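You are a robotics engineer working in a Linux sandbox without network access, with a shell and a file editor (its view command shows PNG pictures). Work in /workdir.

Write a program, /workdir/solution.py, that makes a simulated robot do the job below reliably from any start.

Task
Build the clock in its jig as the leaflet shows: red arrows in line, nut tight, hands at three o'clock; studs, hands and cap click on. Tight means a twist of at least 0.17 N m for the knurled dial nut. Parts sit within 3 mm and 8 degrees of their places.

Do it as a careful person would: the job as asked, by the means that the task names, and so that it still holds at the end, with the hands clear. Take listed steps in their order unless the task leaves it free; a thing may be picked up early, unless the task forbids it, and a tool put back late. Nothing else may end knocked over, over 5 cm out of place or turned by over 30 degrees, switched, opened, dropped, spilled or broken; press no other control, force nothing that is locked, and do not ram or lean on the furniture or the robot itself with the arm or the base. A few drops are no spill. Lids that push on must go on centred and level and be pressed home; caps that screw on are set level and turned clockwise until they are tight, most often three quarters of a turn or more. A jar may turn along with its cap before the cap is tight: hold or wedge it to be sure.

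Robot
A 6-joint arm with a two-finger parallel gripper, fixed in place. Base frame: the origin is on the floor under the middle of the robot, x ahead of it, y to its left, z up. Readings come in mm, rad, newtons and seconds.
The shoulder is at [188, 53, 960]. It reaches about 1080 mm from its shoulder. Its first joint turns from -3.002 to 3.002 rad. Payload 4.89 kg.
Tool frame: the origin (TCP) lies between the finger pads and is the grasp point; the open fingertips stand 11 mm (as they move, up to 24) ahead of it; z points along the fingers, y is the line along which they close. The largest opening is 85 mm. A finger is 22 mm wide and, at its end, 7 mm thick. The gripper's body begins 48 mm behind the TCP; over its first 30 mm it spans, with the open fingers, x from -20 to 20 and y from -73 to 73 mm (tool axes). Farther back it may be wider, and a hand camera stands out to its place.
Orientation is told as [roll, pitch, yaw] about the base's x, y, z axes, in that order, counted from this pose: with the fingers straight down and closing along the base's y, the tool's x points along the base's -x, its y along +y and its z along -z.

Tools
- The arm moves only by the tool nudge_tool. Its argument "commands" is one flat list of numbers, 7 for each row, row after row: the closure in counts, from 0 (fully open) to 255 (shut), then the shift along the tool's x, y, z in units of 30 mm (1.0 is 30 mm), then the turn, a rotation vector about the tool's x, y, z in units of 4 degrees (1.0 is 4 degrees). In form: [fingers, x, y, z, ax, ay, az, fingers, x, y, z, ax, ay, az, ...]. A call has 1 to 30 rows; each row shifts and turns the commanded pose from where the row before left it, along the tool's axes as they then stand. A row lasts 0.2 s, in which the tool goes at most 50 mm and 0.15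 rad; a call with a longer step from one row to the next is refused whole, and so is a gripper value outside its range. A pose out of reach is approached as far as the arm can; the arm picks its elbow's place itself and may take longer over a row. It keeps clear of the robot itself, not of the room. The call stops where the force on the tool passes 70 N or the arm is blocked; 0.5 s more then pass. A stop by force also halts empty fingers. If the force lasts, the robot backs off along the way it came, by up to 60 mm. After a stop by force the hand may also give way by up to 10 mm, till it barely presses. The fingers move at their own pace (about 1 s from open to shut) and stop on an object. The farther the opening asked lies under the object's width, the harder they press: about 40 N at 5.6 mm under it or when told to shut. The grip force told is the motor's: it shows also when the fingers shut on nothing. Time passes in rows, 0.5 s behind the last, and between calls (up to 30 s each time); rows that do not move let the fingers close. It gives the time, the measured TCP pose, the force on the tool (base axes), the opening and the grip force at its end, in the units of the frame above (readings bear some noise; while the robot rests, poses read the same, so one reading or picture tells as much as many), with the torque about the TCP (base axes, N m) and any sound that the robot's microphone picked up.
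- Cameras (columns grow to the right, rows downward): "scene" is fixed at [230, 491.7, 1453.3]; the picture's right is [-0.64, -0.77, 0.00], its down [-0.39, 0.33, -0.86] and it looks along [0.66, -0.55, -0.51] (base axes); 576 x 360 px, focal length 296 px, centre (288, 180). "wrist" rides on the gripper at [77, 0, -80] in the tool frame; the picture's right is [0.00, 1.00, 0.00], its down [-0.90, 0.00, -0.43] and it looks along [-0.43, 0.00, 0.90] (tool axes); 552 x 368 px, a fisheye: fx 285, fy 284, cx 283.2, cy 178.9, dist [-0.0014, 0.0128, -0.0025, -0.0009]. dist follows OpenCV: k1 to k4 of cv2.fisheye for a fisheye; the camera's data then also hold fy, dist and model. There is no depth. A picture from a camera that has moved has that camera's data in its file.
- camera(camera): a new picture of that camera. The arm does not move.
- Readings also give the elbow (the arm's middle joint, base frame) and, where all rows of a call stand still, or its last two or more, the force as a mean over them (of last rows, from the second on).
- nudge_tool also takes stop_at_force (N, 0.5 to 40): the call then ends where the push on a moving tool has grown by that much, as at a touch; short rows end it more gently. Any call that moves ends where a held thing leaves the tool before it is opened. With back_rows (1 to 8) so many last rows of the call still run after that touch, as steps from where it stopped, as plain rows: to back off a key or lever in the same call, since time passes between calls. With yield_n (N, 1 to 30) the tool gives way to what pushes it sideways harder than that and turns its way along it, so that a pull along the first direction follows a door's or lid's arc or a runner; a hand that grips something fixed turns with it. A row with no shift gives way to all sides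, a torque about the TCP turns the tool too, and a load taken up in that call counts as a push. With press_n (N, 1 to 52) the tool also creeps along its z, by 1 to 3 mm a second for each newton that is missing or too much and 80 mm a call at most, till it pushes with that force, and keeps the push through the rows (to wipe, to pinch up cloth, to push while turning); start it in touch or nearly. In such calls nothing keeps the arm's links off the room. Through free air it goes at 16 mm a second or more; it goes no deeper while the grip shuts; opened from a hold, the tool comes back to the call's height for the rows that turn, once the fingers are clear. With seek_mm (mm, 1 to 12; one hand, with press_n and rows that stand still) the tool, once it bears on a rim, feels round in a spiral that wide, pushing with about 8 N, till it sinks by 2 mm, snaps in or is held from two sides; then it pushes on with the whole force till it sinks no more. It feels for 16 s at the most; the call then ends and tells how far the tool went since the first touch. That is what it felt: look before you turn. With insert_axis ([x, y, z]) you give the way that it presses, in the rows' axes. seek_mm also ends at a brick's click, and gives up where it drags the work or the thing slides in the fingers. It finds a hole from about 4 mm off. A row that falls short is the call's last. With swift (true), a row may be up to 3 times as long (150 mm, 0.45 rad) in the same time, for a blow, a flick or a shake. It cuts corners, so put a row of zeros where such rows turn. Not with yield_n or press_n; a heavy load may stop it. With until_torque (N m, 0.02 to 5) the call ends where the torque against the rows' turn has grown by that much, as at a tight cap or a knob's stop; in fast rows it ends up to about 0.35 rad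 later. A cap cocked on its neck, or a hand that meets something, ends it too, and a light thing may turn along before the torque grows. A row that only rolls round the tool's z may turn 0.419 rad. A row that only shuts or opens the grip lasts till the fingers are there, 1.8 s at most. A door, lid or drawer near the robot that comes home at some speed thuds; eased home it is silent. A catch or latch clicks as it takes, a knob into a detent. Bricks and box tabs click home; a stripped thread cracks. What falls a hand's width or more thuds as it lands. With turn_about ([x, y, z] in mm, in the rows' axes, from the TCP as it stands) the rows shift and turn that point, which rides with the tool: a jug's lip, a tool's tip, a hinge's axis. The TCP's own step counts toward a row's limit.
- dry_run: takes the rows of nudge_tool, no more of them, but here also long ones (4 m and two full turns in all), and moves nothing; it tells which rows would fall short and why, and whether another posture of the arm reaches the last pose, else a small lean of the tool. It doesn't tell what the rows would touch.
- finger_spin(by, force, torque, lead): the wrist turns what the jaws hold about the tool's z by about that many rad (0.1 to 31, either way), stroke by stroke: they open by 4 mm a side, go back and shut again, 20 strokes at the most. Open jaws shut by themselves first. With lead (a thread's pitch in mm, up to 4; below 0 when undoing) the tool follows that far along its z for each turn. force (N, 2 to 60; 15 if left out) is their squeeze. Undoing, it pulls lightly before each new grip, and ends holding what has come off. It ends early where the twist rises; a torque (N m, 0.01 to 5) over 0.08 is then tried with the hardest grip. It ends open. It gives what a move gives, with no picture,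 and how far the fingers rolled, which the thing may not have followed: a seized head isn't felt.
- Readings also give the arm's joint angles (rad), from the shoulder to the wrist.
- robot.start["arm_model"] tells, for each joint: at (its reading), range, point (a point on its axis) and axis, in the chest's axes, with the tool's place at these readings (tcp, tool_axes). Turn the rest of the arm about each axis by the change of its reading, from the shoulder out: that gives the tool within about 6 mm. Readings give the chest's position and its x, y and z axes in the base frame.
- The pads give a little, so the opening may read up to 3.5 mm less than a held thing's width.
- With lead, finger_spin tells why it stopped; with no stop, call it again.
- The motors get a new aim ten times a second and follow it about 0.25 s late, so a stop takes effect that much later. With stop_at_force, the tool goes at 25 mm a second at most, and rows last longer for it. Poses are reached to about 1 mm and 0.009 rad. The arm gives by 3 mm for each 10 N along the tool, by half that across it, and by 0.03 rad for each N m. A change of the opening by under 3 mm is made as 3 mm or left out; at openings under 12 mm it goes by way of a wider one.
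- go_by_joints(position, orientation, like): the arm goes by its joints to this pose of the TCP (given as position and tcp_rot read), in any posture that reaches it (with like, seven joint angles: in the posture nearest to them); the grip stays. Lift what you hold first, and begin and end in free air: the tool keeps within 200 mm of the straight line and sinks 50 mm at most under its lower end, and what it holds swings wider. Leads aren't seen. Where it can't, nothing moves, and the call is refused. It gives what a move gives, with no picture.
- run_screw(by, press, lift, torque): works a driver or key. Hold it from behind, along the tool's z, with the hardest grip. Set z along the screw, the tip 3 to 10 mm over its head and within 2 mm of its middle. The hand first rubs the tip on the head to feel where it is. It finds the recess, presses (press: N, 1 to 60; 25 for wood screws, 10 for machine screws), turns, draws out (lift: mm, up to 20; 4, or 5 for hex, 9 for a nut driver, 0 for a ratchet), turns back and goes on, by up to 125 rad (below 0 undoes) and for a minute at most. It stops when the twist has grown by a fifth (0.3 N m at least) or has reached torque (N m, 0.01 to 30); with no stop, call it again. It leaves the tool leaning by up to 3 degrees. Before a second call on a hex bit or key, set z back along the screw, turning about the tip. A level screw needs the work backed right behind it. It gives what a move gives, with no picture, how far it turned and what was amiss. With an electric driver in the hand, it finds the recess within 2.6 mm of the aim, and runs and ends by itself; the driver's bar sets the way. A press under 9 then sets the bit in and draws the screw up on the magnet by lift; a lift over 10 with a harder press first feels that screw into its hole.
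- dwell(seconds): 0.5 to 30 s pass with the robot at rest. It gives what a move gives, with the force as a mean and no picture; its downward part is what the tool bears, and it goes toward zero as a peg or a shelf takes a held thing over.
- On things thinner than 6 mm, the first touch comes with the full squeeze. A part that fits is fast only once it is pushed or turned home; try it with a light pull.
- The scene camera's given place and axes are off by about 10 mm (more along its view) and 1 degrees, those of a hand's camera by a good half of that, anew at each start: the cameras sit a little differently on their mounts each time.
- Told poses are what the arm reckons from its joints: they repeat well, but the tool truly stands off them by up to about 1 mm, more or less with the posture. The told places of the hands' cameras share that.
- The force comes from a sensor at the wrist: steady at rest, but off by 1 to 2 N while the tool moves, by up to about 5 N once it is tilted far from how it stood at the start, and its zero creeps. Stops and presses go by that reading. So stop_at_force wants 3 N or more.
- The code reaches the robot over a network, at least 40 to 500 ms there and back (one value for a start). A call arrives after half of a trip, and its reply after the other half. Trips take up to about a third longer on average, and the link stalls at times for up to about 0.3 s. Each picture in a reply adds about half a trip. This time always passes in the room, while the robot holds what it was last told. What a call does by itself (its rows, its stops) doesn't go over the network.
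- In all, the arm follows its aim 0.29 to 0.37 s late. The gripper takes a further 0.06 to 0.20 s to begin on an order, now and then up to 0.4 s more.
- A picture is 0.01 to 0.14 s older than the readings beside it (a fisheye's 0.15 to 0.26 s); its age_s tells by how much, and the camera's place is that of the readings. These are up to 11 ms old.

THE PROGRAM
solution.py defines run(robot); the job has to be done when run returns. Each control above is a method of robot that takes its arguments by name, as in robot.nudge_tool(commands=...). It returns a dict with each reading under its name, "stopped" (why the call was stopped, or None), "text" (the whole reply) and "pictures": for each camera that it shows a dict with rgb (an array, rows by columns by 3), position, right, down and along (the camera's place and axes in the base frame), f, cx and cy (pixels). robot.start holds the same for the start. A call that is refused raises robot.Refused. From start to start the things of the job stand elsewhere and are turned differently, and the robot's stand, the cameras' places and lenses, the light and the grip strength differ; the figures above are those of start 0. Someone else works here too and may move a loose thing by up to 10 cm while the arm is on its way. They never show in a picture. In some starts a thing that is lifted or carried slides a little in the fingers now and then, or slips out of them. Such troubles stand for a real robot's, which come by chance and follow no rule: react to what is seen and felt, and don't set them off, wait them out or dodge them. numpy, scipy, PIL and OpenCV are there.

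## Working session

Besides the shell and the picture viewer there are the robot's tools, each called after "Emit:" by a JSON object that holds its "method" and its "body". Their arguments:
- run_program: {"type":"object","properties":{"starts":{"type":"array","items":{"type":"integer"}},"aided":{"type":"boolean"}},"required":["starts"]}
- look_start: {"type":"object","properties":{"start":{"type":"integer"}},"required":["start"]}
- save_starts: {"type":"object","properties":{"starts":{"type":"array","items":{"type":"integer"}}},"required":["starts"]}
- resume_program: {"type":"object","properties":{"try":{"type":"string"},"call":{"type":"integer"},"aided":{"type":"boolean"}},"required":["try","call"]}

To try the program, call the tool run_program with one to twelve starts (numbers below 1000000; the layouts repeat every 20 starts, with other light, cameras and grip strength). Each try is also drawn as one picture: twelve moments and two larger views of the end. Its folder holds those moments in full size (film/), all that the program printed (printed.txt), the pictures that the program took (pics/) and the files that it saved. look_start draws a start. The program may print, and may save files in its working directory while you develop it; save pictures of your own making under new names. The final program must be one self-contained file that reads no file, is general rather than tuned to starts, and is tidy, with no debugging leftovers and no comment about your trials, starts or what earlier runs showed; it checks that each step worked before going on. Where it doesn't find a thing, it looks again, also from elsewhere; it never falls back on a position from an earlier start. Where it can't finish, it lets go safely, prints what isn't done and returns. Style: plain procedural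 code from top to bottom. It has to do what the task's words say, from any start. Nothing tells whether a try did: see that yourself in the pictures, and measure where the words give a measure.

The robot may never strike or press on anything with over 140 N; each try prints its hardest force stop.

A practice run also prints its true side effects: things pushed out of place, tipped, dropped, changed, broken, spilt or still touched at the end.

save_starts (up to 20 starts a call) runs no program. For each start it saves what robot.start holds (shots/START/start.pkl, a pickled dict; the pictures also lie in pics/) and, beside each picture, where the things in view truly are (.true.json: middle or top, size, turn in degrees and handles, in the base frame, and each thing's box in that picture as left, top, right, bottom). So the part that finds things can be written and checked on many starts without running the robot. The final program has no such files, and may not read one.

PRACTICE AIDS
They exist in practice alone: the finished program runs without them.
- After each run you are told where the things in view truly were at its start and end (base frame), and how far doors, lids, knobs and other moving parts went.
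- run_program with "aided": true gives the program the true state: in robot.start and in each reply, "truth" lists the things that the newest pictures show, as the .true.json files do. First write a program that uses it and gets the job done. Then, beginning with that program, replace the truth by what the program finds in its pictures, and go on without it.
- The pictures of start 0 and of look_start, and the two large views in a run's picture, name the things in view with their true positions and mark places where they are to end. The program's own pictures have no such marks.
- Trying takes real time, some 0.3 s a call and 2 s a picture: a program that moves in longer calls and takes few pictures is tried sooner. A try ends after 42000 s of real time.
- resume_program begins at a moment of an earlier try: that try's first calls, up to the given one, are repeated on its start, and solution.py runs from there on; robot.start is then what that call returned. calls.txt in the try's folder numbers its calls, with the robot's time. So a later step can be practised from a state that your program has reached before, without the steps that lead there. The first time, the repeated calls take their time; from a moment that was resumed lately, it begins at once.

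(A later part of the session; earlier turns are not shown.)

Emit:
{"method": "run_program", "body": {"starts": [360,361,366,367,371,372,373,374,376,378], "aided": false}}

```text
start 360: the program ran to its end; ended at 1436 s after 708 calls; force stops 0; side effects: none; picture: runs/046_start360/film.png
truly, at the start (base frame, mm): clock movement middle [561.0, -322.0, 768.0], turned -19.0 degrees; clock hanger middle [564.0, -187.0, 745.0], turned 133.0 degrees; poured dial middle [635.0, 55.0, 771.0], turned -40.0 degrees; knurled dial nut middle [658.0, -466.0, 744.0], turned 8.0 degrees; twelve stud middle [716.0, -192.0, 755.0], turned -138.0 degrees; hour stud middle [838.0, -597.0, 747.0], turned 72.0 degrees; hour stud middle [615.0, -433.0, 747.0], turned 71.0 degrees; hour stud middle [662.0, -593.0, 747.0], turned 128.0 degrees; short hour hand middle [779.0, -452.0, 759.0], turned -95.0 degrees; long minute hand middle [782.0, -528.0, 759.0], turned -95.0 degrees; centre cap middle [697.0, -324.0, 745.0], turned -40.0 degrees
truly, at the end (base frame, mm): poured dial middle [711.0, -201.0, 771.0], turned -90.0 degrees; knurled dial nut middle [711.0, -201.0, 778.0], turned 21.0 degrees; twelve stud middle [781.0, -200.0, 777.0], turned 115.0 degrees; hour stud middle [710.0, -131.0, 777.0], turned 40.0 degrees; hour stud middle [711.0, -271.0, 777.0], turned -98.0 degrees; hour stud middle [641.0, -201.0, 777.0], turned -172.0 degrees; short hour hand middle [711.0, -219.0, 789.0], turned -90.0 degrees; long minute hand middle [737.0, -201.0, 796.0], turned -90.0 degrees; centre cap middle [711.0, -201.0, 805.0], turned -20.0 degrees; clock leaflet middle [956.0, -299.0, 873.0], turned -89.0 degrees; dial rest middle [634.0,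 54.0, 754.0], turned -65.0 degrees; clock parts board middle [769.0, -457.0, 753.0], turned -95.0 degrees
The clock is built.

start 361: the program ran to its end; ended at 1604 s after 776 calls; force stops 0; side effects: none; picture: runs/046_start361/film.png
truly, at the start (base frame, mm): clock movement middle [760.0, -593.0, 768.0], turned -70.0 degrees; clock hanger middle [541.0, -78.0, 745.0], turned -89.0 degrees; poured dial middle [607.0, 122.0, 771.0], turned -35.0 degrees; knurled dial nut middle [485.0, -372.0, 744.0], turned -44.0 degrees; twelve stud middle [596.0, -408.0, 747.0], turned -139.0 degrees; hour stud middle [705.0, -100.0, 755.0], turned -102.0 degrees; hour stud middle [805.0, -453.0, 747.0], turned 22.0 degrees; hour stud middle [575.0, -354.0, 747.0], turned 137.0 degrees; short hour hand middle [711.0, -385.0, 759.0], turned -89.0 degrees; long minute hand middle [721.0, -461.0, 759.0], turned -89.0 degrees; centre cap middle [796.0, -331.0, 745.0], turned -49.0 degrees; dial rest middle [607.0, 122.0, 754.0], turned -60.0 degrees; clock leaflet middle [976.0, -102.0, 873.0], turned -86.0 degrees
truly, at the end (base frame, mm): poured dial middle [660.0, -99.0, 771.0], turned -91.0 degrees; knurled dial nut middle [660.0, -100.0, 778.0], turned -34.0 degrees; twelve stud middle [730.0, -101.0, 777.0], turned -70.0 degrees; hour stud middle [658.0, -169.0, 777.0], turned -68.0 degrees; hour stud middle [590.0, -98.0, 777.0], turned -65.0 degrees; hour stud middle [661.0, -29.0, 777.0], turned 37.0 degrees; short hour hand middle [659.0, -118.0, 789.0], turned -92.0 degrees; long minute hand middle [687.0, -100.0, 796.0], turned -91.0 degrees; centre cap middle [660.0, -100.0, 805.0], turned -39.0 degrees; dial rest middle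 [607.0, 122.0, 754.0], turned -60.0 degrees; clock leaflet middle [976.0, -102.0, 873.0], turned -86.0 degrees; clock parts board middle [701.0, -391.0, 753.0], turned -89.0 degrees
brass stud B: the arm was stopped as it rose (stopped in row 5: the held thing left the tool; the commanded pose is now the measured one)
The clock is built.

start 366: the program ran to its end; ended at 1568 s after 747 calls; force stops 0; side effects: none; picture: runs/046_start366/film.png
truly, at the start (base frame, mm): clock movement middle [796.0, -300.0, 768.0], turned -67.0 degrees; clock hanger middle [839.0, -387.0, 753.0], turned -174.0 degrees; poured dial middle [685.0, 58.0, 771.0], turned -81.0 degrees; knurled dial nut middle [603.0, -209.0, 744.0], turned -109.0 degrees; twelve stud middle [828.0, -123.0, 755.0], turned 177.0 degrees; hour stud middle [836.0, -172.0, 755.0], turned 147.0 degrees; hour stud middle [744.0, -103.0, 755.0], turned 145.0 degrees; hour stud middle [733.0, -310.0, 747.0], turned 127.0 degrees; short hour hand middle [799.0, -452.0, 759.0], turned -91.0 degrees; long minute hand middle [806.0, -529.0, 759.0], turned -91.0 degrees; centre cap middle [632.0, -314.0, 746.0], turned -31.0 degrees
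truly, at the end (base frame, mm): poured dial middle [760.0, -150.0, 771.0], turned -90.0 degrees; knurled dial nut middle [761.0, -150.0, 778.0], turned -113.0 degrees; twelve stud middle [830.0, -150.0, 777.0], turned 122.0 degrees; hour stud middle [761.0, -220.0, 777.0], turned -165.0 degrees; hour stud middle [690.0, -151.0, 777.0], turned -146.0 degrees; hour stud middle [760.0, -80.0, 777.0], turned 69.0 degrees; short hour hand middle [760.0, -169.0, 789.0], turned -90.0 degrees; long minute hand middle [787.0, -150.0, 796.0], turned -91.0 degrees; centre cap middle [761.0, -150.0, 805.0], turned -11.0 degrees; dial rest middle [685.0, 58.0, 754.0], turned -106.0 degrees; clock leaflet middle [1020.0, -276.0, 873.0], turned -95.0 degrees; clock parts board middle [784.0, -460.0, 753.0], turned -89.0 degrees
The clock is built.

start 367: the program ran to its end; ended at 1596 s after 762 calls; force stops 0; side effects: none; picture: runs/046_start367/film.png
truly, at the start (base frame, mm): clock movement middle [654.0, -523.0, 768.0], turned 28.0 degrees; clock hanger middle [699.0, -126.0, 760.0], turned 7.0 degrees; poured dial middle [716.0, 87.0, 771.0], turned -84.0 degrees; knurled dial nut middle [653.0, -328.0, 744.0], turned -168.0 degrees; twelve stud middle [721.0, -355.0, 747.0], turned 148.0 degrees; hour stud middle [793.0, -216.0, 755.0], turned -122.0 degrees; hour stud middle [658.0, -212.0, 755.0], turned 123.0 degrees; hour stud middle [676.0, -319.0, 747.0], turned 127.0 degrees; short hour hand middle [803.0, -506.0, 759.0], turned -74.0 degrees; centre cap middle [516.0, -531.0, 745.0], turned 12.0 degrees
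truly, at the end (base frame, mm): poured dial middle [711.0, -201.0, 771.0], turned -90.0 degrees; knurled dial nut middle [711.0, -200.0, 778.0], turned 151.0 degrees; twelve stud middle [781.0, -201.0, 777.0], turned 64.0 degrees; hour stud middle [711.0, -271.0, 777.0], turned -50.0 degrees; hour stud middle [641.0, -200.0, 777.0], turned -148.0 degrees; hour stud middle [711.0, -131.0, 777.0], turned 18.0 degrees; short hour hand middle [711.0, -219.0, 789.0], turned -90.0 degrees; long minute hand middle [737.0, -201.0, 796.0], turned -90.0 degrees; centre cap middle [711.0, -200.0, 805.0], turned 53.0 degrees; clock leaflet middle [1014.0, -323.0, 873.0], turned -84.0 degrees; dial rest middle [716.0, 87.0, 754.0], turned -109.0 degrees; clock parts board middle [795.0, -514.0, 753.0], turned -74.0 degrees
The clock is built.

start 371: the program ran to its end; ended at 1918 s after 975 calls; force stops 0; side effects: none; picture: runs/046_start371/film.png
truly, at the start (base frame, mm): clock movement middle [556.0, -327.0, 768.0], turned 96.0 degrees; clock hanger middle [512.0, -478.0, 745.0], turned 59.0 degrees; poured dial middle [732.0, 32.0, 771.0], turned -102.0 degrees; knurled dial nut middle [620.0, -444.0, 744.0], turned 161.0 degrees; twelve stud middle [667.0, -645.0, 747.0], turned 154.0 degrees; hour stud middle [480.0, -367.0, 747.0], turned -92.0 degrees; hour stud middle [766.0, -181.0, 755.0], turned 45.0 degrees; hour stud middle [821.0, -357.0, 747.0], turned -59.0 degrees; short hour hand middle [740.0, -439.0, 759.0], turned -89.0 degrees; long minute hand middle [750.0, -515.0, 759.0], turned -89.0 degrees; centre cap middle [557.0, -95.0, 746.0], turned -85.0 degrees
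truly, at the end (base frame, mm): poured dial middle [660.0, -200.0, 771.0], turned -90.0 degrees; knurled dial nut middle [660.0, -200.0, 778.0], turned 163.0 degrees; twelve stud middle [730.0, -200.0, 777.0], turned 75.0 degrees; hour stud middle [660.0, -130.0, 777.0], turned 31.0 degrees; hour stud middle [590.0, -201.0, 777.0], turned -166.0 degrees; hour stud middle [660.0, -270.0, 777.0], turned -98.0 degrees; short hour hand middle [660.0, -219.0, 789.0], turned -90.0 degrees; long minute hand middle [687.0, -201.0, 796.0], turned -90.0 degrees; centre cap middle [660.0, -200.0, 805.0], turned -96.0 degrees; dial rest middle [732.0, 32.0, 754.0], turned -127.0 degrees; clock leaflet middle [956.0, -294.0, 873.0], turned -93.0 degrees; clock parts board middle [730.0, -446.0, 753.0], turned -89.0 degrees
white stud: the arm was stopped (stopped in row 17: the held thing left the tool; the commanded pose is now the measured one)
white stud: the white stud does not go into its place
The clock is built.

start 372: the program ran to its end; ended at 1716 s after 708 calls; force stops 0; side effects: none; picture: runs/046_start372/film.png
truly, at the start (base frame, mm): clock movement middle [663.0, -535.0, 768.0], turned -92.0 degrees; clock hanger middle [584.0, -326.0, 745.0], turned 115.0 degrees; poured dial middle [654.0, 18.0, 771.0], turned -37.0 degrees; knurled dial nut middle [529.0, -394.0, 744.0], turned -27.0 degrees; twelve stud middle [657.0, -253.0, 755.0], turned 102.0 degrees; hour stud middle [862.0, -232.0, 747.0], turned -121.0 degrees; hour stud middle [608.0, -454.0, 747.0], turned 131.0 degrees; hour stud middle [849.0, -281.0, 747.0], turned 170.0 degrees; short hour hand middle [839.0, -410.0, 759.0], turned -83.0 degrees; centre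 cap middle [726.0, -381.0, 745.0], turned 147.0 degrees
truly, at the end (base frame, mm): poured dial middle [711.0, -199.0, 771.0], turned -90.0 degrees; knurled dial nut middle [711.0, -200.0, 778.0], turned -5.0 degrees; twelve stud middle [781.0, -199.0, 777.0], turned 10.0 degrees; hour stud middle [711.0, -269.0, 777.0], turned -101.0 degrees; hour stud middle [641.0, -199.0, 777.0], turned -171.0 degrees; hour stud middle [711.0, -129.0, 777.0], turned 60.0 degrees; short hour hand middle [711.0, -218.0, 789.0], turned -89.0 degrees; long minute hand middle [737.0, -200.0, 796.0], turned -90.0 degrees; centre cap middle [711.0, -200.0, 805.0], turned 168.0 degrees; dial rest middle [654.0, 18.0, 754.0], turned -62.0 degrees; clock parts board middle [830.0, -416.0, 753.0], turned -83.0 degrees; clock leaflet middle [1029.0, -176.0, 873.0], turned -93.0 degrees
The clock is built.

start 373: the program ran to its end; ended at 1754 s after 796 calls; force stops 0; side effects: none; picture: runs/046_start373/film.png
truly, at the start (base frame, mm): clock movement middle [640.0, -326.0, 768.0], turned 26.0 degrees; clock hanger middle [936.0, -610.0, 745.0], turned 84.0 degrees; poured dial middle [776.0, 47.0, 771.0], turned -89.0 degrees; knurled dial nut middle [562.0, -454.0, 744.0], turned -12.0 degrees; twelve stud middle [792.0, -428.0, 747.0], turned -5.0 degrees; hour stud middle [764.0, -153.0, 755.0], turned -142.0 degrees; hour stud middle [601.0, -206.0, 747.0], turned 15.0 degrees; hour stud middle [706.0, -637.0, 747.0], turned -168.0 degrees; short hour hand middle [731.0, -491.0, 759.0], turned -76.0 degrees; long minute hand middle [758.0, -563.0, 759.0], turned -76.0 degrees; centre cap middle [548.0, -562.0, 746.0], turned -67.0 degrees
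truly, at the end (base frame, mm): poured dial middle [711.0, -200.0, 771.0], turned -89.0 degrees; knurled dial nut middle [710.0, -200.0, 778.0], turned 25.0 degrees; twelve stud middle [781.0, -199.0, 777.0], turned -113.0 degrees; hour stud middle [711.0, -270.0, 777.0], turned -69.0 degrees; hour stud middle [710.0, -130.0, 777.0], turned 22.0 degrees; hour stud middle [641.0, -201.0, 777.0], turned -170.0 degrees; short hour hand middle [711.0, -219.0, 789.0], turned -89.0 degrees; long minute hand middle [737.0, -200.0, 796.0], turned -90.0 degrees; centre cap middle [710.0, -200.0, 805.0], turned -36.0 degrees; clock leaflet middle [1002.0, -293.0, 873.0], turned -86.0 degrees; dial rest middle [776.0, 47.0, 754.0], turned -114.0 degrees; clock parts board middle [723.0, -499.0, 753.0], turned -76.0 degrees
movement: the arm was stopped (stopped in row 7: the held thing left the tool; the commanded pose is now the measured one)
The clock is built.

start 374: the program ran to its end; ended at 2008 s after 847 calls; force stops 0; side effects: none; picture: runs/046_start374/film.png
truly, at the start (base frame, mm): clock movement middle [453.0, -355.0, 768.0], turned 49.0 degrees; clock hanger middle [730.0, -90.0, 753.0], turned -20.0 degrees; poured dial middle [499.0, 113.0, 771.0], turned -97.0 degrees; knurled dial nut middle [526.0, -209.0, 744.0], turned 63.0 degrees; twelve stud middle [603.0, -50.0, 755.0], turned 118.0 degrees; hour stud middle [667.0, -152.0, 755.0], turned 172.0 degrees; hour stud middle [658.0, -528.0, 747.0], turned -32.0 degrees; hour stud middle [439.0, -488.0, 747.0], turned -32.0 degrees; short hour hand middle [609.0, -363.0, 759.0], turned -90.0 degrees; long minute hand middle [618.0, -439.0, 759.0], turned -90.0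 degrees; centre cap middle [716.0, -290.0, 745.0], turned 76.0 degrees; dial rest middle [499.0, 113.0, 754.0], turned -122.0 degrees
truly, at the end (base frame, mm): poured dial middle [610.0, -100.0, 771.0], turned -88.0 degrees; knurled dial nut middle [610.0, -100.0, 778.0], turned 123.0 degrees; twelve stud middle [680.0, -98.0, 777.0], turned -43.0 degrees; hour stud middle [612.0, -170.0, 777.0], turned -83.0 degrees; hour stud middle [540.0, -102.0, 777.0], turned -130.0 degrees; hour stud middle [608.0, -30.0, 777.0], turned 50.0 degrees; short hour hand middle [610.0, -119.0, 789.0], turned -88.0 degrees; long minute hand middle [636.0, -100.0, 796.0], turned -89.0 degrees; centre cap middle [610.0, -100.0, 805.0], turned 96.0 degrees; clock leaflet middle [896.0, -164.0, 873.0], turned -97.0 degrees; dial rest middle [499.0, 113.0, 754.0], turned -122.0 degrees; clock parts board middle [600.0, -367.0, 753.0], turned -90.0 degrees
movement: the arm was stopped (stopped in row 6: the held thing left the tool; the commanded pose is now the measured one)
white stud: the arm was stopped (stopped in row 12: the held thing left the tool; the commanded pose is now the measured one)
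minute hand: the arm was stopped (stopped in row 7: the held thing left the tool; the commanded pose is now the measured one)
The clock is built.

start 376: the program ran to its end; ended at 1661 s after 753 calls; force stops 0; side effects: none; picture: runs/046_start376/film.png
truly, at the start (base frame, mm): clock movement middle [567.0, -262.0, 768.0], turned 147.0 degrees; clock hanger middle [527.0, -86.0, 751.0], turned -98.0 degrees; poured dial middle [704.0, 139.0, 771.0], turned -50.0 degrees; knurled dial nut middle [600.0, -377.0, 744.0], turned -159.0 degrees; twelve stud middle [469.0, -408.0, 747.0], turned 49.0 degrees; hour stud middle [656.0, -16.0, 755.0], turned -52.0 degrees; hour stud middle [664.0, -509.0, 747.0], turned 95.0 degrees; hour stud middle [614.0, -42.0, 755.0], turned 23.0 degrees; short hour hand middle [758.0, -344.0, 759.0], turned -98.0 degrees; long minute hand middle [756.0, -421.0, 759.0], turned -98.0 degrees; centre cap middle [471.0, -331.0, 746.0], turned 162.0 degrees; clock leaflet middle [948.0, 72.0, 873.0], turned -90.0 degrees
truly, at the end (base frame, mm): poured dial middle [610.0, -50.0, 771.0], turned -88.0 degrees; knurled dial nut middle [611.0, -50.0, 778.0], turned -148.0 degrees; twelve stud middle [680.0, -47.0, 777.0], turned 154.0 degrees; hour stud middle [608.0, 20.0, 777.0], turned 96.0 degrees; hour stud middle [613.0, -120.0, 777.0], turned -91.0 degrees; hour stud middle [540.0, -52.0, 777.0], turned -117.0 degrees; short hour hand middle [611.0, -68.0, 789.0], turned -88.0 degrees; long minute hand middle [637.0, -49.0, 796.0], turned -88.0 degrees; centre cap middle [611.0, -50.0, 805.0], turned -134.0 degrees; dial rest middle [704.0, 139.0, 754.0], turned -75.0 degrees; clock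 leaflet middle [948.0, 72.0, 873.0], turned -90.0 degrees; clock parts board middle [747.0, -348.0, 753.0], turned -98.0 degrees
The clock is built.

start 378: the program ran to its end; ended at 1530 s after 728 calls; force stops 0; side effects: none; picture: runs/046_start378/film.png
truly, at the start (base frame, mm): clock movement middle [613.0, -584.0, 768.0], turned -81.0 degrees; clock hanger middle [862.0, -311.0, 745.0], turned -9.0 degrees; poured dial middle [683.0, 120.0, 771.0], turned -32.0 degrees; knurled dial nut middle [668.0, -267.0, 744.0], turned 160.0 degrees; twelve stud middle [600.0, -434.0, 747.0], turned -63.0 degrees; hour stud middle [554.0, -427.0, 747.0], turned -118.0 degrees; hour stud middle [725.0, -600.0, 747.0], turned -115.0 degrees; hour stud middle [715.0, -164.0, 755.0], turned -117.0 degrees; short hour hand middle [758.0, -418.0, 759.0], turned -104.0 degrees
truly, at the end (base frame, mm): poured dial middle [710.0, -149.0, 771.0], turned -89.0 degrees; knurled dial nut middle [710.0, -150.0, 778.0], turned -174.0 degrees; twelve stud middle [780.0, -149.0, 777.0], turned -90.0 degrees; hour stud middle [709.0, -79.0, 777.0], turned 49.0 degrees; hour stud middle [640.0, -150.0, 777.0], turned -164.0 degrees; hour stud middle [710.0, -219.0, 777.0], turned -126.0 degrees; short hour hand middle [710.0, -168.0, 789.0], turned -90.0 degrees; long minute hand middle [737.0, -150.0, 796.0], turned -90.0 degrees; centre cap middle [710.0, -150.0, 805.0], turned -127.0 degrees; clock leaflet middle [1024.0, -170.0, 873.0], turned -94.0 degrees; dial rest middle [683.0, 120.0, 754.0], turned -57.0 degrees; clock parts board middle [747.0, -422.0, 753.0], turned -104.0 degrees
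brass stud B: the arm was stopped (stopped in row 22: the held thing left the tool; the commanded pose is now the measured one)
The clock is built.
```

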